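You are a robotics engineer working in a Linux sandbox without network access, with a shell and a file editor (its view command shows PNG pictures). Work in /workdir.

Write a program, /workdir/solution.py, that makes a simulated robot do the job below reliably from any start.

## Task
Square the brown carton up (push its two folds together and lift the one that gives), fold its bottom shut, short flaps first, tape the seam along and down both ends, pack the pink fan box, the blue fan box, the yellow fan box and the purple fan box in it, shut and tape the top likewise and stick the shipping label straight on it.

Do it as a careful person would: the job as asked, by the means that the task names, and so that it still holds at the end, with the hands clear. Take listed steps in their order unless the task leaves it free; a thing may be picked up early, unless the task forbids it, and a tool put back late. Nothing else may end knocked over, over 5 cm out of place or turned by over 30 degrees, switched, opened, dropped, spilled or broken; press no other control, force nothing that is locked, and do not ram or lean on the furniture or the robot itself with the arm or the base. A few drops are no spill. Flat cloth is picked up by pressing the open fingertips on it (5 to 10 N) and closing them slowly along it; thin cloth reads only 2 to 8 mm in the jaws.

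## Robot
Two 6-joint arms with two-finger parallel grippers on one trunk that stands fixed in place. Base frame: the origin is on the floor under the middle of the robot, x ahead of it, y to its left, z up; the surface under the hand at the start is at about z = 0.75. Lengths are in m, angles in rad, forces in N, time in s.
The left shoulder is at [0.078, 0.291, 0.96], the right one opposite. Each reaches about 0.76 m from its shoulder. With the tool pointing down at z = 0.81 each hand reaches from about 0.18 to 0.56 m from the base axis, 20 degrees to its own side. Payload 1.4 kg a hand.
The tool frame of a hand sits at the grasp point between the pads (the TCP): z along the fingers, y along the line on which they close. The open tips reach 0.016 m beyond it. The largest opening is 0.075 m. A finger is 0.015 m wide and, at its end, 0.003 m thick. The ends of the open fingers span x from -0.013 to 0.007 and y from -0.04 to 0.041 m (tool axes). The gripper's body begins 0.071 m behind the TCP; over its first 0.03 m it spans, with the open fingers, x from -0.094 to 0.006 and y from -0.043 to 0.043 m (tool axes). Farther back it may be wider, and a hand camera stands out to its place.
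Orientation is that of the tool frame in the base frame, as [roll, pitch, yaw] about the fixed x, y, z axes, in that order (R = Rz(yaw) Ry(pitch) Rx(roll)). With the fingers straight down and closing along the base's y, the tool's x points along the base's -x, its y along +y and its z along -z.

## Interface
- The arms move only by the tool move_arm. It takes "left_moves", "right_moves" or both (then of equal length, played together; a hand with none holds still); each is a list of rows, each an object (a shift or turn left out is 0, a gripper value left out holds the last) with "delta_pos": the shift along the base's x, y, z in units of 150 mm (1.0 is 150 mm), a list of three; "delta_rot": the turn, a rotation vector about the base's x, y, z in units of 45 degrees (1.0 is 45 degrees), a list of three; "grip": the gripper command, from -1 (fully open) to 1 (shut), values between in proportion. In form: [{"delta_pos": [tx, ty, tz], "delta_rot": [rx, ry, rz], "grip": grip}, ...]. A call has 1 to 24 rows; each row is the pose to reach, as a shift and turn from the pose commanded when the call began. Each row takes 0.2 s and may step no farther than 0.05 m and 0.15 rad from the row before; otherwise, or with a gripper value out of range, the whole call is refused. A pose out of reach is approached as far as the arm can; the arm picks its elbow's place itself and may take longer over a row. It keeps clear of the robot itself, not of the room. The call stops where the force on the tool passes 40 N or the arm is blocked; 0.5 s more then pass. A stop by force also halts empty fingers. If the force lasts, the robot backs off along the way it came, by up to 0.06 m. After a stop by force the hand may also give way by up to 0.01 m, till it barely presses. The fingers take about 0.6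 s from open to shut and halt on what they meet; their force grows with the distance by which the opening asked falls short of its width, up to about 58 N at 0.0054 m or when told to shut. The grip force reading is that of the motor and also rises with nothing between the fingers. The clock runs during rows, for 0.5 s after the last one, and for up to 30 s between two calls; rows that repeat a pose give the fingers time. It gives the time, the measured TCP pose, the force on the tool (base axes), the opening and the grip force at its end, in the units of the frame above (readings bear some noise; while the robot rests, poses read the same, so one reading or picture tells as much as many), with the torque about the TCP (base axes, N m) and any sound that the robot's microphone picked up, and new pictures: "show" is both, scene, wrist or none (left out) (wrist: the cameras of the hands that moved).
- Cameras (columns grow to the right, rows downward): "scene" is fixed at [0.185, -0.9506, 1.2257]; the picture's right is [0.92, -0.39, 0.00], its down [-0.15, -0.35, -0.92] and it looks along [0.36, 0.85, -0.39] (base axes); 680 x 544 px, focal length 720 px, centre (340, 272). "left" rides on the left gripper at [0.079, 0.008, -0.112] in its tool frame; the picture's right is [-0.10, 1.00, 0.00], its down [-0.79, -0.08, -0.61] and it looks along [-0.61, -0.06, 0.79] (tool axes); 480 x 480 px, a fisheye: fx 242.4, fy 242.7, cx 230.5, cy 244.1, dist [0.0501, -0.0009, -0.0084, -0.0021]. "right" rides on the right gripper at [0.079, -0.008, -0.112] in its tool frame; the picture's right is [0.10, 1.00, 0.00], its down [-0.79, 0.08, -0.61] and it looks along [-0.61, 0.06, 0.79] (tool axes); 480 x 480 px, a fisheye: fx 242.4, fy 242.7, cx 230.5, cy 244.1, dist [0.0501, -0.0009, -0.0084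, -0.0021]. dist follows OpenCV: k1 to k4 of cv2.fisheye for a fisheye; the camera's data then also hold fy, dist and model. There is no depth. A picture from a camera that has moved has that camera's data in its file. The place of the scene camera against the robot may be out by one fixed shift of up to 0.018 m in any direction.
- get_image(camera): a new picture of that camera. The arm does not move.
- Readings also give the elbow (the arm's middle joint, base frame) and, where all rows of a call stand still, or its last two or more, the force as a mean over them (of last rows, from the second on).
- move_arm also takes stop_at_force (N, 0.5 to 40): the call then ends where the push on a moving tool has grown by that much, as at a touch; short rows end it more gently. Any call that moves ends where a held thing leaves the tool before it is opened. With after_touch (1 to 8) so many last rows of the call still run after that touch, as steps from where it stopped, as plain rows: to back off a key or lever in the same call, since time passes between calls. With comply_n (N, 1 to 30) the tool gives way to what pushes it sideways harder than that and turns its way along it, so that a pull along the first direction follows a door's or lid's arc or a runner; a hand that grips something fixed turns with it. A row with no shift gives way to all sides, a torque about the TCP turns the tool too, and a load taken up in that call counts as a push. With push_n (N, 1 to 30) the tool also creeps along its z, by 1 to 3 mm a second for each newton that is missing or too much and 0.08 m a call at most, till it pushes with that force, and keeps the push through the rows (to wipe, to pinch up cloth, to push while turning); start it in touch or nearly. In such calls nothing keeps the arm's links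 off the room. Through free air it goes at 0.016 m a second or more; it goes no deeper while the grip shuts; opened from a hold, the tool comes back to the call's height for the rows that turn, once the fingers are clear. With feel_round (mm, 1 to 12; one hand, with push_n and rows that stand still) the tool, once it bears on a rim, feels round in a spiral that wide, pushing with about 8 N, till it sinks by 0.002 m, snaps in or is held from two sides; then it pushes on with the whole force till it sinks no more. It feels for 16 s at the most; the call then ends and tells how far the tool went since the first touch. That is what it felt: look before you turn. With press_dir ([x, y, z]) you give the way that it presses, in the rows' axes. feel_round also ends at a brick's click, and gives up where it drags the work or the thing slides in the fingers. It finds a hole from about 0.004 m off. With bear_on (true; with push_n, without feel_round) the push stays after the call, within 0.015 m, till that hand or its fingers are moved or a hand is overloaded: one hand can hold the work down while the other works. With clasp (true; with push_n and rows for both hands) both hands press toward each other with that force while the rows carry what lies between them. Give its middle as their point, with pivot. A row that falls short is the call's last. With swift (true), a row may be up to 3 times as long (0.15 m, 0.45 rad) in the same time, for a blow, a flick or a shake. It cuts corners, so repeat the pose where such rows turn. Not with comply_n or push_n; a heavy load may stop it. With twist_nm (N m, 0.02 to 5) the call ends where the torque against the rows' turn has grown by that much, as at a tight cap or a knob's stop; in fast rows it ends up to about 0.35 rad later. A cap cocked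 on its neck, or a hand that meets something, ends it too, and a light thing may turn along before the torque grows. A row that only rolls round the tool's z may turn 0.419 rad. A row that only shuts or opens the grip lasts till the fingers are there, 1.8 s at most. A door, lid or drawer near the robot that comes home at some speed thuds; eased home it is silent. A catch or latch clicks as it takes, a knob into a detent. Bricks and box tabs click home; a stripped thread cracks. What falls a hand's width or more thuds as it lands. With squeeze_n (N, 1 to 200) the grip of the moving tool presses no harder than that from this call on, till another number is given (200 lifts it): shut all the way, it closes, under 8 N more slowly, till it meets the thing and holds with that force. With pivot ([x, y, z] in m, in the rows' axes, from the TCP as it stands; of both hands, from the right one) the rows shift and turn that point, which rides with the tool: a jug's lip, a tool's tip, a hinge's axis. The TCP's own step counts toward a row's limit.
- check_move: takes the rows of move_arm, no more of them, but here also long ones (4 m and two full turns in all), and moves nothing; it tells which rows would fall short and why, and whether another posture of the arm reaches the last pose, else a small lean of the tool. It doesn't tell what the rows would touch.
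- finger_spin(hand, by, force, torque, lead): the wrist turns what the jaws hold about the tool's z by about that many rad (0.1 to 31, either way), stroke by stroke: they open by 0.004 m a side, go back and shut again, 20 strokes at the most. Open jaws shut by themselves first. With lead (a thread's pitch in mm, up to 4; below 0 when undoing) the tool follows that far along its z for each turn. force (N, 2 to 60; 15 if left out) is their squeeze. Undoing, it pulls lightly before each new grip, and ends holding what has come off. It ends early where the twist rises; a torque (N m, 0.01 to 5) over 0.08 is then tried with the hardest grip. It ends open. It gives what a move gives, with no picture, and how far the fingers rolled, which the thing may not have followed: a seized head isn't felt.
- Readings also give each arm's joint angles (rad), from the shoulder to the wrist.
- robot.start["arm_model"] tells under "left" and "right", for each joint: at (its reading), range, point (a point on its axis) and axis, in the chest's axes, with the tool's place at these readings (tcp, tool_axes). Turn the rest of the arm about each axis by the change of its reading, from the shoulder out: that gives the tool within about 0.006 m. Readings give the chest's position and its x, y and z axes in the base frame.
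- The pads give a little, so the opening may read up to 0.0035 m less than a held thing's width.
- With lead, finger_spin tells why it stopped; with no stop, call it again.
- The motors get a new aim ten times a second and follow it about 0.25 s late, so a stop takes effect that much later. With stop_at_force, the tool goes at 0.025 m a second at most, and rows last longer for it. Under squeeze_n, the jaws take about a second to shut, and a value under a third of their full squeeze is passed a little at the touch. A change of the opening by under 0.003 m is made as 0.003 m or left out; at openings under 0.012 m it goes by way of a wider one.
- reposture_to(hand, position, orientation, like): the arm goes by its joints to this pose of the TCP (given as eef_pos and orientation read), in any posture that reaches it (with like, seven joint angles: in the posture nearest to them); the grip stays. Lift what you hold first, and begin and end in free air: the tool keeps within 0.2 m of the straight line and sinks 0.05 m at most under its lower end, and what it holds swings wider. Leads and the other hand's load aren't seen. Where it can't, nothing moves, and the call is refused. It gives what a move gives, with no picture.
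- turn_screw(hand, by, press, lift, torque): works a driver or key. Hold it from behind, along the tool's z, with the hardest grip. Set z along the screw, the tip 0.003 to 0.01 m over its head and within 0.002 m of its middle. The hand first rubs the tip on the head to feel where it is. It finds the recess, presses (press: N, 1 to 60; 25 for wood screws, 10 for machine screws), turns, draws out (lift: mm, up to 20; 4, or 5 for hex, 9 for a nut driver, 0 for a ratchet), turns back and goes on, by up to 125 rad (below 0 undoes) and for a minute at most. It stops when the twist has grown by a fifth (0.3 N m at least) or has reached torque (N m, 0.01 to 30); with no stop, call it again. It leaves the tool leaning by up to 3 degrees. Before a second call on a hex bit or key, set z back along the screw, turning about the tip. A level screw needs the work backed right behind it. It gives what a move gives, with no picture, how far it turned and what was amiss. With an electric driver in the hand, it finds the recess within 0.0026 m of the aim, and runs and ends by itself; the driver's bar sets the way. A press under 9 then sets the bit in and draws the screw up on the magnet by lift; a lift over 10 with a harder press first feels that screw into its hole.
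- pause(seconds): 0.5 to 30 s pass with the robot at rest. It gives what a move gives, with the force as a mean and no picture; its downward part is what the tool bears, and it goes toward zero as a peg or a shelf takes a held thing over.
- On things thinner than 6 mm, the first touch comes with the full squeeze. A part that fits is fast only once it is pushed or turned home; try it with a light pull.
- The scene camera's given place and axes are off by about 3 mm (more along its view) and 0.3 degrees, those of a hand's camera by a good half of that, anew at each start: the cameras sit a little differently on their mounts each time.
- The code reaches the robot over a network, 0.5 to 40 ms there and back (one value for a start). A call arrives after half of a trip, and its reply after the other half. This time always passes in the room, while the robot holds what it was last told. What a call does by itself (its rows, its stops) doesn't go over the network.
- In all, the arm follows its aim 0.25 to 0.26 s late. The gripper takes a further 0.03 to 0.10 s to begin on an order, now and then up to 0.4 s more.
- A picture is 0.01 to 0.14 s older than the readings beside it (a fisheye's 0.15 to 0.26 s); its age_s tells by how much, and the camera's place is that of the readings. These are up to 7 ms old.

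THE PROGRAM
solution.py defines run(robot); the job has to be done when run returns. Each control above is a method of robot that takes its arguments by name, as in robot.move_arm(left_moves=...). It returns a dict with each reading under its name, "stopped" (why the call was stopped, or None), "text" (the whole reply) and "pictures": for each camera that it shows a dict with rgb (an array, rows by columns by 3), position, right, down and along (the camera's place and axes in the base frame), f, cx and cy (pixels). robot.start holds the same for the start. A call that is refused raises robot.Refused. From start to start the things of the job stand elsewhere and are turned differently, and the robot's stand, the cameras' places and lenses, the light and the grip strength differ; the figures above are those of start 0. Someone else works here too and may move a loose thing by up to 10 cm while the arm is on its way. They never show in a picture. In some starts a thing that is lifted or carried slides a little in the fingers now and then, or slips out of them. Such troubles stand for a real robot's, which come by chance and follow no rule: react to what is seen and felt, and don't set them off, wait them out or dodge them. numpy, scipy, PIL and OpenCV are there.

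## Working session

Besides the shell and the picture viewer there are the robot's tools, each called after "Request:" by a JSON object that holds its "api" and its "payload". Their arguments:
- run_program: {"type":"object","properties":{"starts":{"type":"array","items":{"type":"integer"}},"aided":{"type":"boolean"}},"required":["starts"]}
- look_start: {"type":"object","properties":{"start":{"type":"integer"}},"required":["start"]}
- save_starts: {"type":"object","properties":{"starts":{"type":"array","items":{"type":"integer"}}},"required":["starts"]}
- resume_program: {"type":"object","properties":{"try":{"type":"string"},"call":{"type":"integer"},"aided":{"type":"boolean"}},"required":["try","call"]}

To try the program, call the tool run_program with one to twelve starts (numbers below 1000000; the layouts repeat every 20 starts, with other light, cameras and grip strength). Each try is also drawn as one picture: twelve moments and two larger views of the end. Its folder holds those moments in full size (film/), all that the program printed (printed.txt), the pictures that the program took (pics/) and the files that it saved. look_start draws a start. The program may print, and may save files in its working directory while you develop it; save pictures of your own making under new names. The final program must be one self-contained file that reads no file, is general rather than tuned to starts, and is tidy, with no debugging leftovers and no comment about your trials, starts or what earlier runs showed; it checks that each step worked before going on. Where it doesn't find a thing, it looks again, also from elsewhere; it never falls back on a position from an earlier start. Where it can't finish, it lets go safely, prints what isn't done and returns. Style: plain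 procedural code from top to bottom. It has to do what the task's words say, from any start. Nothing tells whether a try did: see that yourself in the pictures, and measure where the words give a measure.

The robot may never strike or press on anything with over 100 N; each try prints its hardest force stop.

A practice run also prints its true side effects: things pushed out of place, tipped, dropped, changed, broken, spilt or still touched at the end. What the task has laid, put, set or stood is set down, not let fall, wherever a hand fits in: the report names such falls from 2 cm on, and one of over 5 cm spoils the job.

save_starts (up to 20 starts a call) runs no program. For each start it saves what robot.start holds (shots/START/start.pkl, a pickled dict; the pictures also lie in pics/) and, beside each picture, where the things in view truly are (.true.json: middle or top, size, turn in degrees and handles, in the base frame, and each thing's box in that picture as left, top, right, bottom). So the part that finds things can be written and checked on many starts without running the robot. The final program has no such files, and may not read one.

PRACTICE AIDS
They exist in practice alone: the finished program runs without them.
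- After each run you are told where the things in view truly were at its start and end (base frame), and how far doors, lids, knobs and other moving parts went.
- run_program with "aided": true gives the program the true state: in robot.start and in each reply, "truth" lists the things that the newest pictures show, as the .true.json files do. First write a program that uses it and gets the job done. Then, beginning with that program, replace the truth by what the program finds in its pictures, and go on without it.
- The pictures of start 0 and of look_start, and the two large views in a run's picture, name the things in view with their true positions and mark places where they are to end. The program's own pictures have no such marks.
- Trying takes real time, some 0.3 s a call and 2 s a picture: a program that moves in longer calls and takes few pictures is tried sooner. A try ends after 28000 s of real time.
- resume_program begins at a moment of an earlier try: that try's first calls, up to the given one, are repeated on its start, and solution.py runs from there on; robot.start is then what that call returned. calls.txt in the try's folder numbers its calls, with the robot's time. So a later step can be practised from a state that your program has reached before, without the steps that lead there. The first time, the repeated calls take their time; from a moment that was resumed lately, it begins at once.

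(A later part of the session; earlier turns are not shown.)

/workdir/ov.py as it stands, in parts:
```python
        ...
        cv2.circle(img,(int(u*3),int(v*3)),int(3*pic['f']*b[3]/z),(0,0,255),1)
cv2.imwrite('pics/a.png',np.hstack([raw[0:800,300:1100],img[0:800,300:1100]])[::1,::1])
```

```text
truly, parts that move: brown carton front bottom flap turns from 90 (shut) to 0 (open) degrees: 0 at the start, -3.3 to 90.3 on the way, 90 at the end; brown carton left bottom flap turns from 90 (shut) to 0 (open) degrees: 0 at the start, 0 to 148.4 on the way, 89.7 at the end; brown carton back bottom flap turns from 90 (shut) to 0 (open) degrees: 0 at the start, -3.2 to 90.5 on the way, 90 at the end; brown carton left wall turns from 90 (shut) to 0 (open) degrees: 2 at the start, 2 to 135 on the way, 87.7 at the end; brown carton back wall turns from 90 (shut) to 0 (open) degrees: 178 at the start, 45 to 178 on the way, 92.3 at the end; brown carton right bottom flap turns from 90 (shut) to 0 (open) degrees: -0 at the start, -0 to 165.5 on the way, 89.7 at the end; brown carton right wall turns from 90 (shut) to 0 (open) degrees: 2 at the start, 2 to 135 on the way, 87.7 at the end; brown carton front top flap turns from 90 (shut) to 0 (open) degrees: 0 at the start, -110.9 to 90.3 on the way, 90 at the end
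The carton is packed, taped and labelled.

start 238: the program ran to its end; ended at 1569 s after 782 calls; force stops 0; side effects: none; picture: runs/080_start238/film.png
truly, at the start (base frame, m): brown carton middle [0.504, -0.059, 0.752], turned -98.0 degrees; pink fan box middle [0.441, 0.166, 0.77], turned -164.0 degrees; brown carton inside top [0.46, -0.053, 0.838], turned -98.0 degrees; blue fan box middle [0.393, 0.29, 0.77], turned -27.0 degrees; yellow fan box middle [0.643, 0.158, 0.77], turned -1.0 degrees; purple fan box middle [0.604, 0.262, 0.77], turned -163.0 degrees; shipping label middle [0.75, -0.229, 0.825], turned -98.0 degrees; brown carton back bottom flap middle [0.388, -0.215, 0.762], turned to 0.0 degrees (shut 90.0, open 0.0); brown carton front bottom flap middle [0.411, -0.047, 0.752], turned to 0.0 degrees (shut 90.0, open 0.0); brown carton left bottom flap middle [0.42, -0.012, 0.759], turned to 0.0 degrees (shut 90.0, open 0.0); brown carton right bottom flap middle [0.388, -0.25, 0.755], turned to -0.0 degrees (shut 90.0, open 0.0); brown carton back wall middle [0.481, -0.228, 0.762], turned to 178.0 degrees (shut 90.0, open 0.0); brown carton left wall middle [0.509, -0.025, 0.759], turned to 2.0 degrees (shut 90.0, open 0.0); brown carton right wall middle [0.477, -0.263, 0.755], turned to 2.0 degrees (shut 90.0, open 0.0); brown carton back top flap middle [0.574, -0.24, 0.762], turned to 0.0 degrees (shut 90.0, open 0.0); brown carton front top flap middle [0.597, -0.072, 0.752], turned to 0.0 degrees (shut 90.0, open 0.0)
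truly, at the end (base frame, m): brown carton middle [0.366, -0.23, 0.802], turned 130.0 degrees; shipping label middle [0.459, -0.149, 0.855], turned -139.0 degrees; brown carton front top flap middle [0.398, -0.202, 0.853], turned to 90.0 degrees (shut 90.0, open 0.0); brown carton left top flap middle [0.479, -0.232, 0.849], turned to 89.8 degrees (shut 90.0, open 0.0); small pink plug middle [0.375, -0.664, 0.754], turned 0.0 degrees; brown carton left wall middle [0.509, -0.264, 0.802], turned to 87.7 degrees (shut 90.0, open 0.0); small black plug middle [0.419, -0.664, 0.754], turned 0.0 degrees; red tape gun middle [0.538, -0.465, 0.779], turned 28.0 degrees; brown carton front bottom flap middle [0.398, -0.202, 0.752], turned to 90.0 degrees (shut 90.0, open 0.0); small white plug middle [0.463, -0.664, 0.754], turned 0.0 degrees; brown carton right top flap middle [0.38, -0.111, 0.849], turned to 89.8 degrees (shut 90.0, open 0.0); brown carton back top flap middle [0.461, -0.141, 0.853], turned to 90.1 degrees (shut 90.0, open 0.0); small purple plug middle [0.507, -0.664, 0.754], turned 0.0 degrees; brown carton right wall middle [0.35, -0.079, 0.802], turned to 87.7 degrees (shut 90.0, open 0.0); brown carton back wall middle [0.493, -0.113, 0.802], turned to 92.3 degrees (shut 90.0, open 0.0)
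truly, parts that move: brown carton back bottom flap turns from 90 (shut) to 0 (open) degrees: 0 at the start, 0 to 90.5 on the way, 90 at the end; brown carton front bottom flap turns from 90 (shut) to 0 (open) degrees: 0 at the start, 0 to 90.3 on the way, 90 at the end; brown carton left bottom flap turns from 90 (shut) to 0 (open) degrees: 0 at the start, 0 to 144.5 on the way, 89.7 at the end; brown carton right bottom flap turns from 90 (shut) to 0 (open) degrees: -0 at the start, -0 to 166.1 on the way, 89.7 at the end; brown carton back wall turns from 90 (shut) to 0 (open) degrees: 178 at the start, 45.4 to 178 on the way, 92.3 at the end; brown carton left wall turns from 90 (shut) to 0 (open) degrees: 2 at the start, 2 to 134.6 on the way, 87.7 at the end; brown carton right wall turns from 90 (shut) to 0 (open) degrees: 2 at the start, 2 to 134.6 on the way, 87.7 at the end; brown carton back top flap turns from 90 (shut) to 0 (open) degrees: 0 at the start, -0.8 to 90.3 on the way, 90.1 at the end
The carton is packed, taped and labelled.

start 239: the program ran to its end; ended at 2011 s after 988 calls; force stops 0; side effects: none; picture: runs/080_start239/film.png
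truly, at the start (base frame, m): brown carton middle [0.325, -0.095, 0.752], turned -90.0 degrees; pink fan box middle [0.282, 0.074, 0.77], turned 167.0 degrees; brown carton inside top [0.28, -0.095, 0.838], turned -90.0 degrees; blue fan box middle [0.254, 0.203, 0.77], turned 163.0 degrees; yellow fan box middle [0.529, -0.123, 0.77], turned 62.0 degrees; purple fan box middle [0.445, 0.185, 0.77], turned 3.0 degrees; shipping label middle [0.58, -0.38, 0.825], turned -90.0 degrees; brown carton back wall middle [0.325, -0.265, 0.762], turned to 178.0 degrees (shut 90.0, open 0.0); brown carton back top flap middle [0.419, -0.265, 0.762], turned to 0.0 degrees (shut 90.0, open 0.0); brown carton right wall middle [0.325, -0.3, 0.755], turned to 2.0 degrees (shut 90.0, open 0.0); brown carton back bottom flap middle [0.231, -0.265, 0.762], turned to 0.0 degrees (shut 90.0, open 0.0); brown carton right top flap middle [0.415, -0.3, 0.755], turned to -0.0 degrees (shut 90.0, open 0.0); brown carton front top flap middle [0.419, -0.095, 0.752], turned to 0.0 degrees (shut 90.0, open 0.0); brown carton left wall middle [0.325, -0.06, 0.759], turned to 2.0 degrees (shut 90.0, open 0.0); brown carton left top flap middle [0.415, -0.06, 0.759], turned to 0.0 degrees (shut 90.0, open 0.0); brown carton right bottom flap middle [0.235, -0.3, 0.755], turned to -0.0 degrees (shut 90.0, open 0.0)
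truly, at the end (base frame, m): brown carton middle [0.341, -0.228, 0.802], turned 132.0 degrees; brown carton inside top [0.405, -0.17, 0.758], turned 132.0 degrees; shipping label middle [0.433, -0.14, 0.855], turned -138.0 degrees; red tape gun middle [0.361, -0.53, 0.779], turned 13.0 degrees; brown carton front top flap middle [0.373, -0.199, 0.853], turned to 90.1 degrees (shut 90.0, open 0.0); brown carton left top flap middle [0.454, -0.227, 0.849], turned to 89.8 degrees (shut 90.0, open 0.0); brown carton left wall middle [0.484, -0.258, 0.802], turned to 87.7 degrees (shut 90.0, open 0.0); brown carton front bottom flap middle [0.373, -0.199, 0.752], turned to 90.0 degrees (shut 90.0, open 0.0); brown carton back top flap middle [0.433, -0.136, 0.853], turned to 90.1 degrees (shut 90.0, open 0.0); brown carton right top flap middle [0.352, -0.108, 0.849], turned to 90.1 degrees (shut 90.0, open 0.0); label feeder middle [0.606, -0.38, 0.787], turned -90.0 degrees; small black plug middle [0.269, -0.764, 0.754], turned 0.0 degrees; small white plug middle [0.313, -0.764, 0.754], turned 0.0 degrees; small pink plug middle [0.225, -0.764, 0.754], turned 0.0 degrees; small purple plug middle [0.357, -0.764, 0.754], turned 0.0 degrees; brown carton right wall middle [0.322, -0.077, 0.802], turned to 87.7 degrees (shut 90.0, open 0.0)
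truly, parts that move: brown carton back wall turns from 90 (shut) to 0 (open) degrees: 178 at the start, 45 to 178 on the way, 92.3 at the end; brown carton back top flap turns from 90 (shut) to 0 (open) degrees: 0 at the start, -1.4 to 90.3 on the way, 90.1 at the end; brown carton right wall turns from 90 (shut) to 0 (open) degrees: 2 at the start, 2 to 135 on the way, 87.7 at the end; brown carton back bottom flap turns from 90 (shut) to 0 (open) degrees: 0 at the start, -1.7 to 90.5 on the way, 90 at the end; brown carton right top flap turns from 90 (shut) to 0 (open) degrees: -0 at the start, -0.1 to 151.2 on the way, 90.1 at the end; brown carton front top flap turns from 90 (shut) to 0 (open) degrees: 0 at the start, -104.7 to 90.3 on the way, 90.1 at the end; brown carton left wall turns from 90 (shut) to 0 (open) degrees: 2 at the start, 2 to 135 on the way, 87.7 at the end; brown carton left top flap turns from 90 (shut) to 0 (open) degrees: 0 at the start, 0 to 97.5 on the way, 89.8 at the end
The carton is packed, taped and labelled.

start 240: the program ran to its end; ended at 1714 s after 816 calls; force stops 0; side effects: none; picture: runs/080_start240/film.png
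truly, at the start (base frame, m): brown carton middle [0.32, -0.072, 0.752], turned -89.0 degrees; pink fan box middle [0.319, 0.108, 0.77], turned -3.0 degrees; brown carton inside top [0.275, -0.072, 0.838], turned -89.0 degrees; blue fan box middle [0.286, 0.208, 0.77], turned -5.0 degrees; yellow fan box middle [0.575, 0.018, 0.77], turned 71.0 degrees; purple fan box middle [0.529, 0.16, 0.77], turned 161.0 degrees; shipping label middle [0.677, -0.366, 0.825], turned -119.0 degrees; brown carton left wall middle [0.319, -0.037, 0.759], turned to 2.0 degrees (shut 90.0, open 0.0); brown carton back wall middle [0.321, -0.242, 0.762], turned to 178.0 degrees (shut 90.0, open 0.0); brown carton front bottom flap middle [0.226, -0.073, 0.752], turned to 0.0 degrees (shut 90.0, open 0.0); brown carton left bottom flap middle [0.229, -0.038, 0.759], turned to 0.0 degrees (shut 90.0, open 0.0); brown carton front top flap middle [0.413, -0.071, 0.752], turned to 0.0 degrees (shut 90.0, open 0.0); brown carton back bottom flap middle [0.228, -0.243, 0.762], turned to 0.0 degrees (shut 90.0, open 0.0); brown carton left top flap middle [0.409, -0.036, 0.759], turned to 0.0 degrees (shut 90.0, open 0.0); brown carton back top flap middle [0.415, -0.241, 0.762], turned to 0.0 degrees (shut 90.0, open 0.0); red tape gun middle [0.413, -0.458, 0.779], turned 5.0 degrees
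truly, at the end (base frame, m): brown carton middle [0.346, -0.22, 0.802], turned 132.0 degrees; brown carton inside top [0.41, -0.161, 0.758], turned 132.0 degrees; shipping label middle [0.378, -0.186, 0.855], turned -137.0 degrees; red tape gun middle [0.409, -0.461, 0.779], turned 7.0 degrees; brown carton front top flap middle [0.378, -0.191, 0.853], turned to 90.2 degrees (shut 90.0, open 0.0); brown carton left top flap middle [0.46, -0.218, 0.849], turned to 89.9 degrees (shut 90.0, open 0.0); brown carton left wall middle [0.49, -0.249, 0.802], turned to 87.7 degrees (shut 90.0, open 0.0); brown carton front bottom flap middle [0.378, -0.191, 0.752], turned to 90.0 degrees (shut 90.0, open 0.0); brown carton back top flap middle [0.438, -0.127, 0.853], turned to 90.0 degrees (shut 90.0, open 0.0); brown carton right top flap middle [0.356, -0.1, 0.849], turned to 90.3 degrees (shut 90.0, open 0.0); small pink plug middle [0.275, -0.764, 0.754], turned 0.0 degrees; small black plug middle [0.319, -0.764, 0.754], turned 0.0 degrees; small white plug middle [0.363, -0.764, 0.754], turned 0.0 degrees; small purple plug middle [0.407, -0.764, 0.754], turned 0.0 degrees; brown carton right wall middle [0.326, -0.069, 0.802], turned to 87.7 degrees (shut 90.0, open 0.0); brown carton back wall middle [0.47, -0.098, 0.802], turned to 92.3 degrees (shut 90.0, open 0.0)
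truly, parts that move: brown carton left wall turns from 90 (shut) to 0 (open) degrees: 2 at the start, 2 to 135 on the way, 87.7 at the end; brown carton back wall turns from 90 (shut) to 0 (open) degrees: 178 at the start, 45 to 178 on the way, 92.3 at the end; brown carton front bottom flap turns from 90 (shut) to 0 (open) degrees: 0 at the start, -1.3 to 90.4 on the way, 90 at the end; brown carton left bottom flap turns from 90 (shut) to 0 (open) degrees: 0 at the start, 0 to 149.3 on the way, 89.7 at the end; brown carton front top flap turns from 90 (shut) to 0 (open) degrees: 0 at the start, -106.5 to 90.3 on the way, 90.2 at the end; brown carton back bottom flap turns from 90 (shut) to 0 (open) degrees: 0 at the start, -1.5 to 90.5 on the way, 90 at the end; brown carton left top flap turns from 90 (shut) to 0 (open) degrees: 0 at the start, 0 to 97.5 on the way, 89.9 at the end; brown carton back top flap turns from 90 (shut) to 0 (open) degrees: 0 at the start, -0.9 to 90.3 on the way, 90 at the end
The carton is packed, taped and labelled.

start 241: the program ran to its end; ended at 1631 s after 780 calls; force stops 0; side effects: none; picture: runs/080_start241/film.png
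truly, at the start (base frame, m): brown carton middle [0.325, -0.045, 0.752], turned -90.0 degrees; pink fan box middle [0.378, 0.146, 0.77], turned 169.0 degrees; brown carton inside top [0.28, -0.045, 0.838], turned -90.0 degrees; blue fan box middle [0.258, 0.155, 0.77], turned -100.0 degrees; yellow fan box middle [0.549, 0.119, 0.77], turned 55.0 degrees; purple fan box middle [0.445, 0.235, 0.77], turned 3.0 degrees; shipping label middle [0.58, -0.33, 0.825], turned -90.0 degrees; brown carton back wall middle [0.325, -0.215, 0.762], turned to 178.0 degrees (shut 90.0, open 0.0); brown carton back bottom flap middle [0.231, -0.215, 0.762], turned to 0.0 degrees (shut 90.0, open 0.0); brown carton right wall middle [0.325, -0.25, 0.755], turned to 2.0 degrees (shut 90.0, open 0.0); brown carton left wall middle [0.325, -0.01, 0.759], turned to 2.0 degrees (shut 90.0, open 0.0); brown carton front bottom flap middle [0.231, -0.045, 0.752], turned to 0.0 degrees (shut 90.0, open 0.0); brown carton back top flap middle [0.419, -0.215, 0.762], turned to 0.0 degrees (shut 90.0, open 0.0); brown carton right bottom flap middle [0.235, -0.25, 0.755], turned to -0.0 degrees (shut 90.0, open 0.0); brown carton left bottom flap middle [0.235, -0.01, 0.759], turned to 0.0 degrees (shut 90.0, open 0.0); brown carton front top flap middle [0.419, -0.045, 0.752], turned to 0.0 degrees (shut 90.0, open 0.0)
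truly, at the end (base frame, m): brown carton middle [0.305, -0.217, 0.802], turned 124.0 degrees; brown carton inside top [0.377, -0.169, 0.758], turned 124.0 degrees; shipping label middle [0.406, -0.141, 0.855], turned -146.0 degrees; red tape gun middle [0.359, -0.474, 0.779], turned 12.0 degrees; brown carton left top flap middle [0.418, -0.232, 0.849], turned to 89.9 degrees (shut 90.0, open 0.0); brown carton front top flap middle [0.341, -0.193, 0.853], turned to 90.1 degrees (shut 90.0, open 0.0); brown carton left wall middle [0.443, -0.267, 0.802], turned to 87.7 degrees (shut 90.0, open 0.0); brown carton front bottom flap middle [0.341, -0.193, 0.752], turned to 90.0 degrees (shut 90.0, open 0.0); small black plug middle [0.269, -0.714, 0.754], turned 0.0 degrees; small white plug middle [0.313, -0.714, 0.754], turned 0.0 degrees; brown carton back top flap middle [0.41, -0.139, 0.853], turned to 90.1 degrees (shut 90.0, open 0.0); small pink plug middle [0.225, -0.714, 0.754], turned 0.0 degrees; small purple plug middle [0.357, -0.714, 0.754], turned 0.0 degrees; brown carton right top flap middle [0.333, -0.1, 0.849], turned to 90.1 degrees (shut 90.0, open 0.0); label feeder middle [0.606, -0.33, 0.787], turned -90.0 degrees; white test fan middle [0.498, -0.71, 0.804], turned -180.0 degrees
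truly, parts that move: brown carton back wall turns from 90 (shut) to 0 (open) degrees: 178 at the start, 45 to 178 on the way, 92.3 at the end; brown carton back bottom flap turns from 90 (shut) to 0 (open) degrees: 0 at the start, -1.7 to 90.4 on the way, 90 at the end; brown carton right wall turns from 90 (shut) to 0 (open) degrees: 2 at the start, 2 to 135 on the way, 87.7 at the end; brown carton left wall turns from 90 (shut) to 0 (open) degrees: 2 at the start, 2 to 135 on the way, 87.7 at the end; brown carton front bottom flap turns from 90 (shut) to 0 (open) degrees: 0 at the start, -1.6 to 90.3 on the way, 90 at the end; brown carton back top flap turns from 90 (shut) to 0 (open) degrees: 0 at the start, -0.5 to 90.3 on the way, 90.1 at the end; brown carton right bottom flap turns from 90 (shut) to 0 (open) degrees: -0 at the start, -0 to 157.2 on the way, 89.7 at the end; brown carton left bottom flap turns from 90 (shut) to 0 (open) degrees: 0 at the start, 0 to 148.4 on the way, 89.7 at the end
The carton is packed, taped and labelled.

start 242: the program ran to its end; ended at 1712 s after 829 calls; force stops 0; side effects: none; picture: runs/080_start242/film.png
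truly, at the start (base frame, m): brown carton middle [0.31, -0.072, 0.752], turned -82.0 degrees; pink fan box middle [0.347, 0.12, 0.77], turned 3.0 degrees; brown carton inside top [0.266, -0.078, 0.838], turned -82.0 degrees; blue fan box middle [0.339, 0.217, 0.77], turned 24.0 degrees; yellow fan box middle [0.508, 0.211, 0.77], turned -56.0 degrees; purple fan box middle [0.611, 0.207, 0.77], turned -84.0 degrees; shipping label middle [0.587, -0.285, 0.825], turned -85.0 degrees; brown carton left bottom flap middle [0.216, -0.05, 0.759], turned to 0.0 degrees (shut 90.0, open 0.0); brown carton left wall middle [0.305, -0.037, 0.759], turned to 2.0 degrees (shut 90.0, open 0.0); brown carton front bottom flap middle [0.217, -0.085, 0.752], turned to 0.0 degrees (shut 90.0, open 0.0); brown carton left top flap middle [0.394, -0.025, 0.759], turned to 0.0 degrees (shut 90.0, open 0.0); brown carton front top flap middle [0.403, -0.059, 0.752], turned to 0.0 degrees (shut 90.0, open 0.0); brown carton back wall middle [0.334, -0.24, 0.762], turned to 178.0 degrees (shut 90.0, open 0.0); brown carton back bottom flap middle [0.241, -0.253, 0.762], turned to 0.0 degrees (shut 90.0, open 0.0); brown carton back top flap middle [0.427, -0.227, 0.762], turned to 0.0 degrees (shut 90.0, open 0.0); brown carton right bottom flap middle [0.25, -0.288, 0.755], turned to -0.0 degrees (shut 90.0, open 0.0)
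truly, at the end (base frame, m): brown carton middle [0.296, -0.215, 0.802], turned 122.0 degrees; brown carton inside top [0.37, -0.169, 0.758], turned 122.0 degrees; shipping label middle [0.399, -0.142, 0.855], turned -148.0 degrees; brown carton left top flap middle [0.409, -0.234, 0.849], turned to 89.9 degrees (shut 90.0, open 0.0); brown carton front top flap middle [0.333, -0.192, 0.853], turned to 90.1 degrees (shut 90.0, open 0.0); brown carton left wall middle [0.433, -0.27, 0.802], turned to 87.7 degrees (shut 90.0, open 0.0); red tape gun middle [0.493, -0.483, 0.779], turned 20.0 degrees; small pink plug middle [0.275, -0.714, 0.754], turned 0.0 degrees; small black plug middle [0.319, -0.714, 0.754], turned 0.0 degrees; brown carton front bottom flap middle [0.333, -0.192, 0.752], turned to 90.0 degrees (shut 90.0, open 0.0); brown carton back top flap middle [0.404, -0.14, 0.853], turned to 90.2 degrees (shut 90.0, open 0.0); small white plug middle [0.363, -0.714, 0.754], turned 0.0 degrees; small purple plug middle [0.407, -0.714, 0.754], turned 0.0 degrees; brown carton right top flap middle [0.328, -0.099, 0.849], turned to 90.1 degrees (shut 90.0, open 0.0); brown carton back wall middle [0.44, -0.118, 0.802], turned to 92.3 degrees (shut 90.0, open 0.0); brown carton right wall middle [0.304, -0.063, 0.802], turned to 87.7 degrees (shut 90.0, open 0.0)
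truly, parts that move: brown carton left bottom flap turns from 90 (shut) to 0 (open) degrees: 0 at the start, 0 to 148.4 on the way, 89.7 at the end; brown carton left wall turns from 90 (shut) to 0 (open) degrees: 2 at the start, 2 to 135 on the way, 87.7 at the end; brown carton front bottom flap turns from 90 (shut) to 0 (open) degrees: 0 at the start, 0 to 90.3 on the way, 90 at the end; brown carton left top flap turns from 90 (shut) to 0 (open) degrees: 0 at the start, 0 to 97.5 on the way, 89.9 at the end; brown carton front top flap turns from 90 (shut) to 0 (open) degrees: 0 at the start, -107.5 to 90.3 on the way, 90.1 at the end; brown carton back wall turns from 90 (shut) to 0 (open) degrees: 178 at the start, 45 to 178 on the way, 92.3 at the end; brown carton back bottom flap turns from 90 (shut) to 0 (open) degrees: 0 at the start, 0 to 90.5 on the way, 90 at the end; brown carton back top flap turns from 90 (shut) to 0 (open) degrees: 0 at the start, -0.4 to 90.3 on the way, 90.2 at the end
The carton is packed, taped and labelled.

start 243: the program ran to its end; ended at 1589 s after 790 calls; force stops 0; side effects: none; picture: runs/080_start243/film.png
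truly, at the start (base frame, m): brown carton middle [0.302, -0.025, 0.752], turned -81.0 degrees; pink fan box middle [0.255, 0.201, 0.77], turned -3.0 degrees; brown carton inside top [0.258, -0.032, 0.838], turned -81.0 degrees; blue fan box middle [0.261, 0.283, 0.77], turned -5.0 degrees; yellow fan box middle [0.488, 0.164, 0.77], turned -15.0 degrees; purple fan box middle [0.53, 0.025, 0.77], turned -88.0 degrees; shipping label middle [0.54, -0.253, 0.825], turned -91.0 degrees; brown carton back wall middle [0.329, -0.192, 0.762], turned to 178.0 degrees (shut 90.0, open 0.0); brown carton back bottom flap middle [0.236, -0.207, 0.762], turned to 0.0 degrees (shut 90.0, open 0.0); brown carton back top flap middle [0.421, -0.178, 0.762], turned to 0.0 degrees (shut 90.0, open 0.0); brown carton left wall middle [0.297, 0.01, 0.759], turned to 2.0 degrees (shut 90.0, open 0.0); brown carton front bottom flap middle [0.209, -0.039, 0.752], turned to 0.0 degrees (shut 90.0, open 0.0); brown carton front top flap middle [0.395, -0.01, 0.752], turned to 0.0 degrees (shut 90.0, open 0.0); brown carton left bottom flap middle [0.208, -0.004, 0.759], turned to 0.0 degrees (shut 90.0, open 0.0); brown carton left top flap middle [0.386, 0.024, 0.759], turned to 0.0 degrees (shut 90.0, open 0.0); red tape gun middle [0.331, -0.389, 0.779], turned 2.0 degrees
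truly, at the end (base frame, m): brown carton middle [0.348, -0.113, 0.802], turned 140.0 degrees; shipping label middle [0.425, -0.012, 0.855], turned -131.0 degrees; red tape gun middle [0.332, -0.394, 0.779], turned 13.0 degrees; small black plug middle [0.269, -0.664, 0.754], turned 0.0 degrees; small white plug middle [0.313, -0.664, 0.754], turned 0.0 degrees; small pink plug middle [0.225, -0.664, 0.754], turned 0.0 degrees; small purple plug middle [0.357, -0.664, 0.754], turned 0.0 degrees; white test fan middle [0.498, -0.66, 0.804], turned -180.0 degrees; label feeder middle [0.566, -0.254, 0.787], turned -91.0 degrees; brown carton front top flap middle [0.376, -0.08, 0.853], turned to 90.1 degrees (shut 90.0, open 0.0); pink test fan middle [0.498, -0.736, 0.804], turned -180.0 degrees; brown carton left top flap middle [0.461, -0.096, 0.849], turned to 89.9 degrees (shut 90.0, open 0.0); brown carton left wall middle [0.495, -0.123, 0.802], turned to 87.7 degrees (shut 90.0, open 0.0)
truly, parts that move: brown carton back wall turns from 90 (shut) to 0 (open) degrees: 178 at the start, 45 to 178 on the way, 92.3 at the end; brown carton back bottom flap turns from 90 (shut) to 0 (open) degrees: 0 at the start, -0.4 to 90.3 on the way, 90 at the end; brown carton back top flap turns from 90 (shut) to 0 (open) degrees: 0 at the start, -0.9 to 90.3 on the way, 90.1 at the end; brown carton left wall turns from 90 (shut) to 0 (open) degrees: 2 at the start, 2 to 135 on the way, 87.7 at the end; brown carton front bottom flap turns from 90 (shut) to 0 (open) degrees: 0 at the start, -0.4 to 90.3 on the way, 90 at the end; brown carton front top flap turns from 90 (shut) to 0 (open) degrees: 0 at the start, -107.5 to 90.3 on the way, 90.1 at the end; brown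 carton left bottom flap turns from 90 (shut) to 0 (open) degrees: 0 at the start, 0 to 145.4 on the way, 89.7 at the end; brown carton left top flap turns from 90 (shut) to 0 (open) degrees: 0 at the start, 0 to 97.5 on the way, 89.9 at the end
The carton is packed, taped and labelled.
```

```bash
cd /workdir; cp solution.py final_080.py; cp -r parts parts_080; ls runs/080_start232 runs/080_start232/film; ls runs/080_start232/pics | wc -l; ls runs/080_start232/pics | tail -30; cat ends.py; tail -5 runs/080_start232/calls.txt | cut -c1-300; cat runs/080_start233/printed.txt
```

```text
runs/080_start232:
calls.txt
film
film.png
pics
printed.txt
solution.py

runs/080_start232/film:
00_0s.png
01_50s.png
02_94s.png
03_177s.png
04_248s.png
05_380s.png
06_529s.png
07_770s.png
08_906s.png
09_1122s.png
10_1315s.png
11_1610s.png
230
742_left.json
742_left.png
744_right.json
744_right.png
746_left.json
746_left.png
748_right.json
748_right.png
750_left.json
750_left.png
752_right.json
752_right.png
755_right.json
755_right.png
756_right.json
756_right.png
765_left.json
765_left.png
767_left.json
767_left.png
769_left.json
769_left.png
771_left.json
771_left.png
778_left.json
778_left.png
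833_left.json
833_left.png
835_right.json
835_right.png
from off import *
ims=[]
for run in sorted(glob.glob(f'runs/{sys.argv[1]}*')):
  F=sorted(glob.glob(f'{run}/k*taped.pkl')); N=[len(pickle.load(open(f,'rb'))['views']) for f in F]+[0]
  for k,f in enumerate(F):
    if N[k+1]>N[k]: continue
    K=kept(f); c=things['carton']; side=np.sign((K.extra[0]-c.at)@c.R[:,1]); v=K.views[-1]
    g=np.stack(np.meshgrid(np.arange(-.05,.05,.001),[side*(HALF[1]+.001)],HINGE[FAR]-np.arange(-.02,.11,.001),indexing='ij'),-1)[:,0].transpose(1,0,2)
    im=sampled(v,v.rgb,c.at+g@c.R.T).astype(np.uint8).copy()
    for d in (20,40,60,80): cv2.line(im,(0,d),(12,d),(0,0,255))
    cv2.putText(im,run[-3:]+('L' if side>0 else 'R')+f.split('/')[-1][1:5],(2,125),0,.35,(255,255,255)); ims.append(im)
sheet(ims,min(12,len(ims)))
773 1599.5 s move_arm
774 1602.2 s move_arm
775 1604.7 s move_arm
776 1607.0 s move_arm
777 1609.6 s move_arm
Trouble: there is no room to reach the gun
Trouble: there is no room to reach the gun
Trouble: there is no room to reach the gun
Trouble: failed to find the yellow box
Not done: tape the bottom, turn the carton upright, open its top wide, pack the fan boxes, shut the top, tape the top, put the tape gun back, lay the label on, smooth the label down
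```

View /workdir/runs/080_start233/film.png

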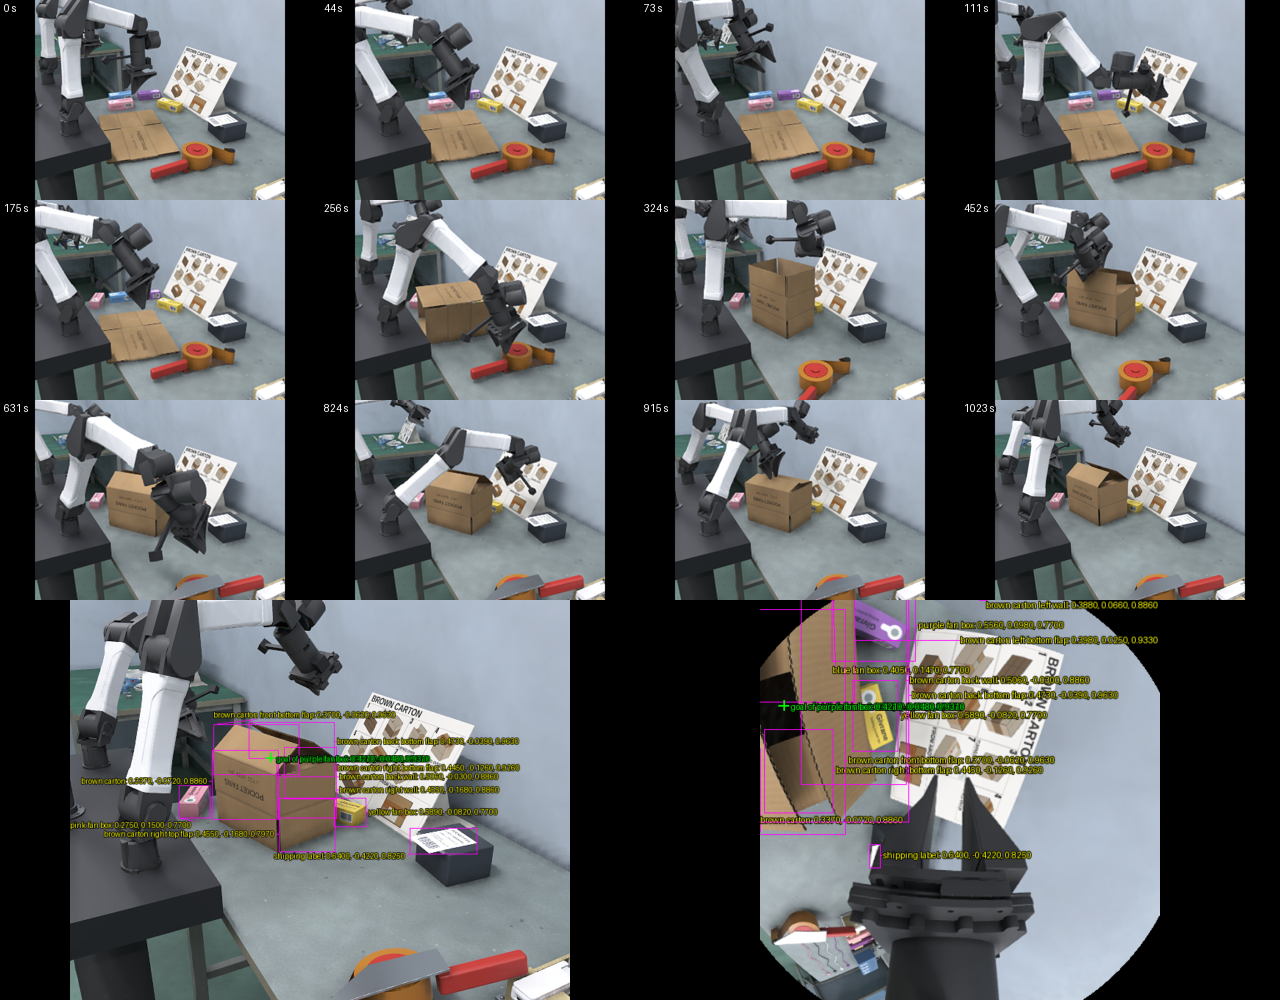

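```bash
cd /workdir; rm -f pics/a.png; cat > fin.py <<'E'
import sys,glob,cv2,numpy as np
ims=[]
for run in sorted(glob.glob(f'runs/{sys.argv[1]}*')):
    f=sorted(glob.glob(run+'/film/*.png'))[-1]; im=cv2.imread(f); print(f,im.shape)
    im=im[int(im.shape[0]*.3):int(im.shape[0]*1),int(im.shape[1]*.15):int(im.shape[1]*.9)].copy()
    cv2.putText(im,run[-3:],(5,25),0,.8,(0,255,255),2); ims.append(im)
while len(ims)%4: ims.append(ims[0]*0)
cv2.imwrite('pics/a.png',np.vstack([np.hstack(ims[k:k+4]) for k in range(0,len(ims),4)]))
E
python3 fin.py 080; cat runs/080_start232/pics/752_right.json; ls runs/080_start232/pics | grep png | tr '\n' ' '; sed -n '740,760p' runs/080_start232/calls.txt
```

```text
runs/080_start232/film/11_1610s.png (400, 640, 3)
runs/080_start233/film/11_1023s.png (400, 640, 3)
runs/080_start234/film/11_1611s.png (400, 640, 3)
runs/080_start235/film/11_1647s.png (400, 640, 3)
runs/080_start236/film/11_1797s.png (400, 640, 3)
runs/080_start237/film/11_1592s.png (400, 640, 3)
runs/080_start238/film/11_1569s.png (400, 640, 3)
runs/080_start239/film/11_2011s.png (400, 640, 3)
runs/080_start240/film/11_1714s.png (400, 640, 3)
runs/080_start241/film/11_1631s.png (400, 640, 3)
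runs/080_start242/film/11_1712s.png (400, 640, 3)
runs/080_start243/film/11_1589s.png (400, 640, 3)
{"position": [0.5128, -0.3837, 1.0118], "right": [-0.9086, -0.0578, -0.4138], "down": [-0.4109, 0.3028, 0.8599], "along": [0.0756, 0.9513, -0.2988], "f": 242.4, "cx": 230.5, "cy": 244.1, "fy": 242.7, "dist": [0.0501, -0.0009, -0.0084, -0.0021], "model": "fisheye", "age_s": 0.195}000_left.png 000_right.png 000_scene.png 005_left.png 008_left.png 011_left.png 015_left.png 019_left.png 022_left.png 026_left.png 029_left.png 033_left.png 037_right.png 040_right.png 042_right.png 045_right.png 049_right.png 053_right.png 056_right.png 058_right.png 062_right.png 074_right.png 090_right.png 096_right.png 115_right.png 125_left.png 125_right.png 149_left.png 151_right.png 153_left.png 155_right.png 173_left.png 175_right.png 177_left.png 179_right.png 193_left.png 195_right.png 198_left.png 200_right.png 226_left.png 228_right.png 230_left.png 232_right.png 262_right.png 264_right.png 266_right.png 268_right.png 270_right.png 280_right.png 317_right.png 319_left.png 321_right.png 323_left.png 325_right.png 328_left.png 330_right.png 333_right.png 348_left.png 350_right.png 352_left.png 354_right.png 368_left.png 372_right.png 375_left.png 377_right.png 400_left.png 403_right.png 405_left.png 407_right.png 428_left.png 430_right.png 432_left.png 434_right.png 440_left.png 457_left.png 463_right.png 481_right.png 486_left.png 499_left.png 506_right.png 524_right.png 531_left.png 547_left.png 554_right.png 571_right.png 581_left.png 597_left.png 604_right.png 623_right.png 625_left.png 628_right.png 630_left.png 632_right.png 684_right.png 686_right.png 688_right.png 690_right.png 693_right.png 705_right.png 740_right.png 742_left.png 744_right.png 746_left.png 748_right.png 750_left.png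 752_right.png 755_right.png 756_right.png 765_left.png 767_left.png 769_left.png 771_left.png 778_left.png 833_left.png 835_right.png 740 1542.2 s move_arm
741 1543.4 s move_arm
742 1545.7 s move_arm
743 1546.8 s move_arm
744 1549.2 s move_arm
745 1550.3 s move_arm
746 1552.6 s move_arm
747 1553.9 s move_arm
748 1555.7 s move_arm
749 1557.8 s move_arm
750 1558.9 s move_arm
751 1561.3 s move_arm
752 1562.4 s move_arm
753 1564.7 s move_arm
754 1565.9 s move_arm
755 1568.3 s move_arm
756 1569.4 s move_arm
757 1571.7 s move_arm
758 1572.8 s move_arm
759 1575.2 s move_arm
760 1576.3 s move_arm
```

View /workdir/pics/a.png

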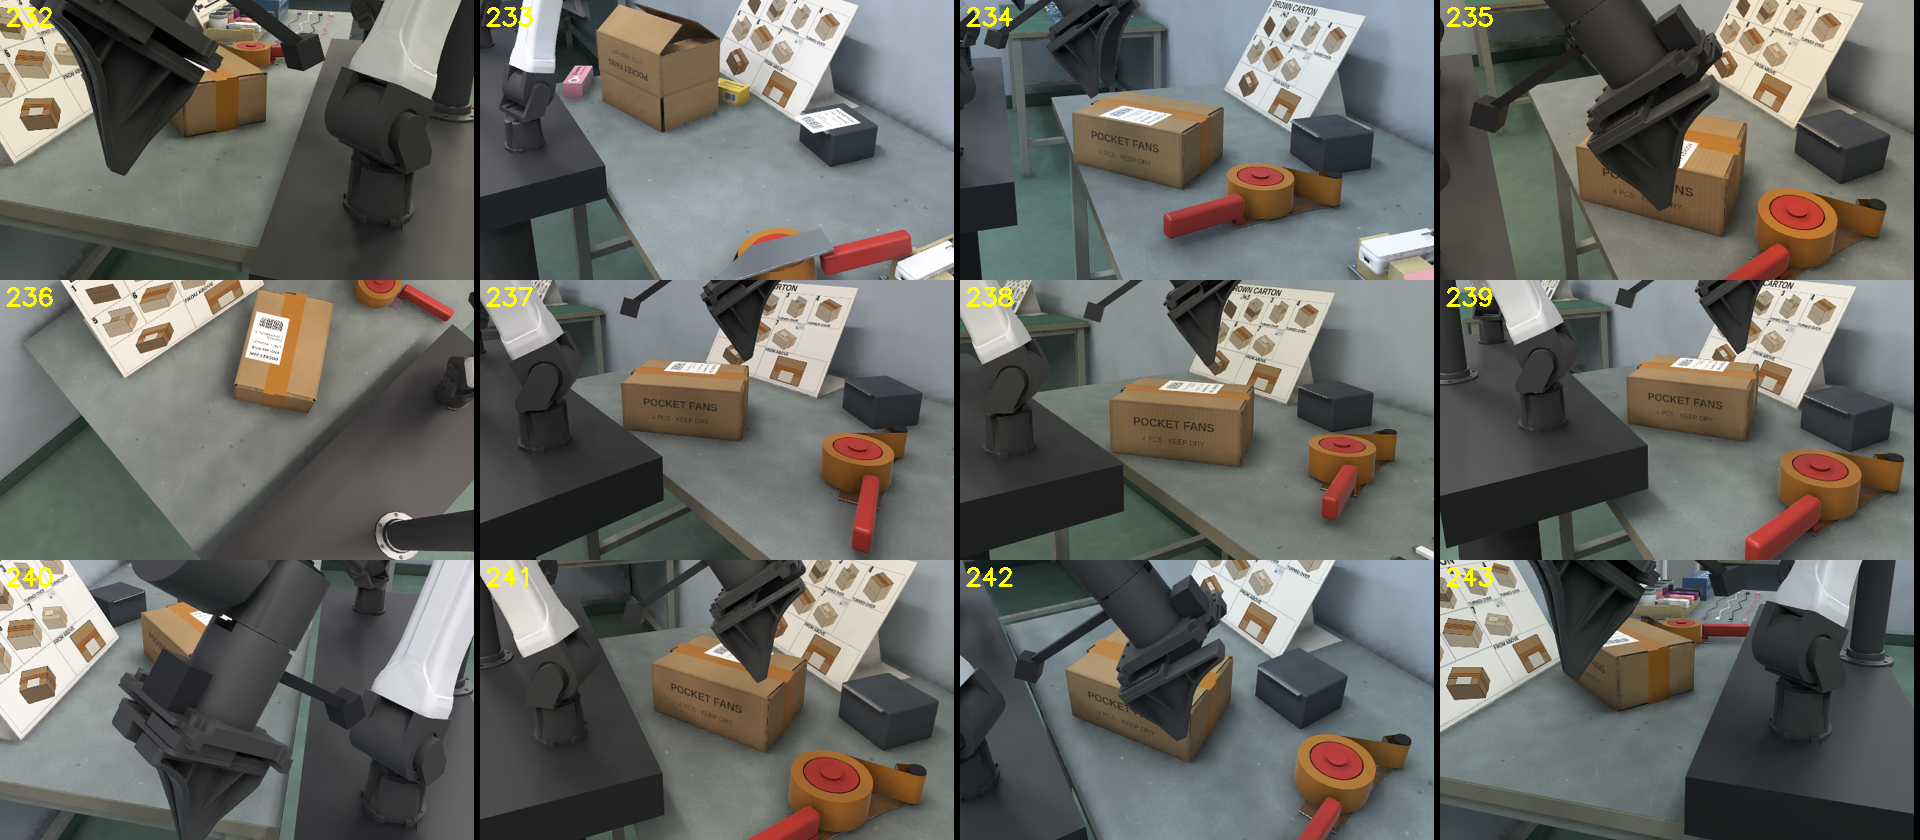

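```bash
cd /workdir; rm -f pics/a.png pics/b.png; cat > fin2.py <<'E'
import sys,glob,cv2,numpy as np,os
rows=[]
for run in sorted(glob.glob(f'runs/{sys.argv[1]}*')):
    if 'The carton is packed' not in open(run+'/printed.txt').read(): continue
    P=sorted((int(os.path.basename(f).split('_')[0]),f) for f in glob.glob(run+'/pics/*.png') if 'scene' not in f)
    gaps=[k for k in range(1,len(P)-4) if 28<=P[k][0]-P[k-1][0] and 'right' in P[k][1] and 'right' in P[k-1][1] and any('left' in p[1] for p in P[k+1:k+4])]
    sel=[]
    for k in gaps:
        L=[j for j in range(k,min(len(P),k+12)) if 'left' in P[j][1]]
        sel+=[P[L[2]][1],P[L[2]+1][1]]
    print(run,[os.path.basename(s) for s in sel])
    sel=sel[:2]+sel[-2:]+[P[-2][1],P[-1][1]]
    ims=[cv2.imread(f)[40:340,80:380].copy() for f in sel]
    for im,f in zip(ims,sel): cv2.putText(im,run[-3:]+' '+os.path.basename(f)[:-4],(5,15),0,.45,(0,255,255),1)
    rows.append(np.hstack(ims))
cv2.imwrite('pics/a.png',np.vstack(rows[:6]))
if rows[6:]: cv2.imwrite('pics/b.png',np.vstack(rows[6:]))
E
python3 fin2.py 080
```

```text
runs/080_start232 ['328_left.png', '330_right.png', '750_left.png', '752_right.png']
runs/080_start234 ['294_left.png', '297_right.png', '764_left.png', '767_right.png']
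runs/080_start235 ['317_left.png', '319_right.png', '760_left.png', '762_right.png']
runs/080_start236 ['293_left.png', '295_right.png', '798_left.png', '800_right.png']
runs/080_start237 ['301_left.png', '303_right.png', '734_left.png', '736_right.png']
runs/080_start238 ['305_left.png', '309_right.png', '735_left.png', '737_right.png']
runs/080_start239 ['518_left.png', '521_right.png', '961_left.png', '964_right.png']
runs/080_start240 ['322_left.png', '325_right.png', '769_left.png', '773_right.png']
runs/080_start241 ['298_left.png', '300_right.png', '753_left.png', '755_right.png']
runs/080_start242 ['329_left.png', '331_right.png', '781_left.png', '783_right.png']
runs/080_start243 ['337_left.png', '340_right.png', '732_left.png', '734_right.png']
```

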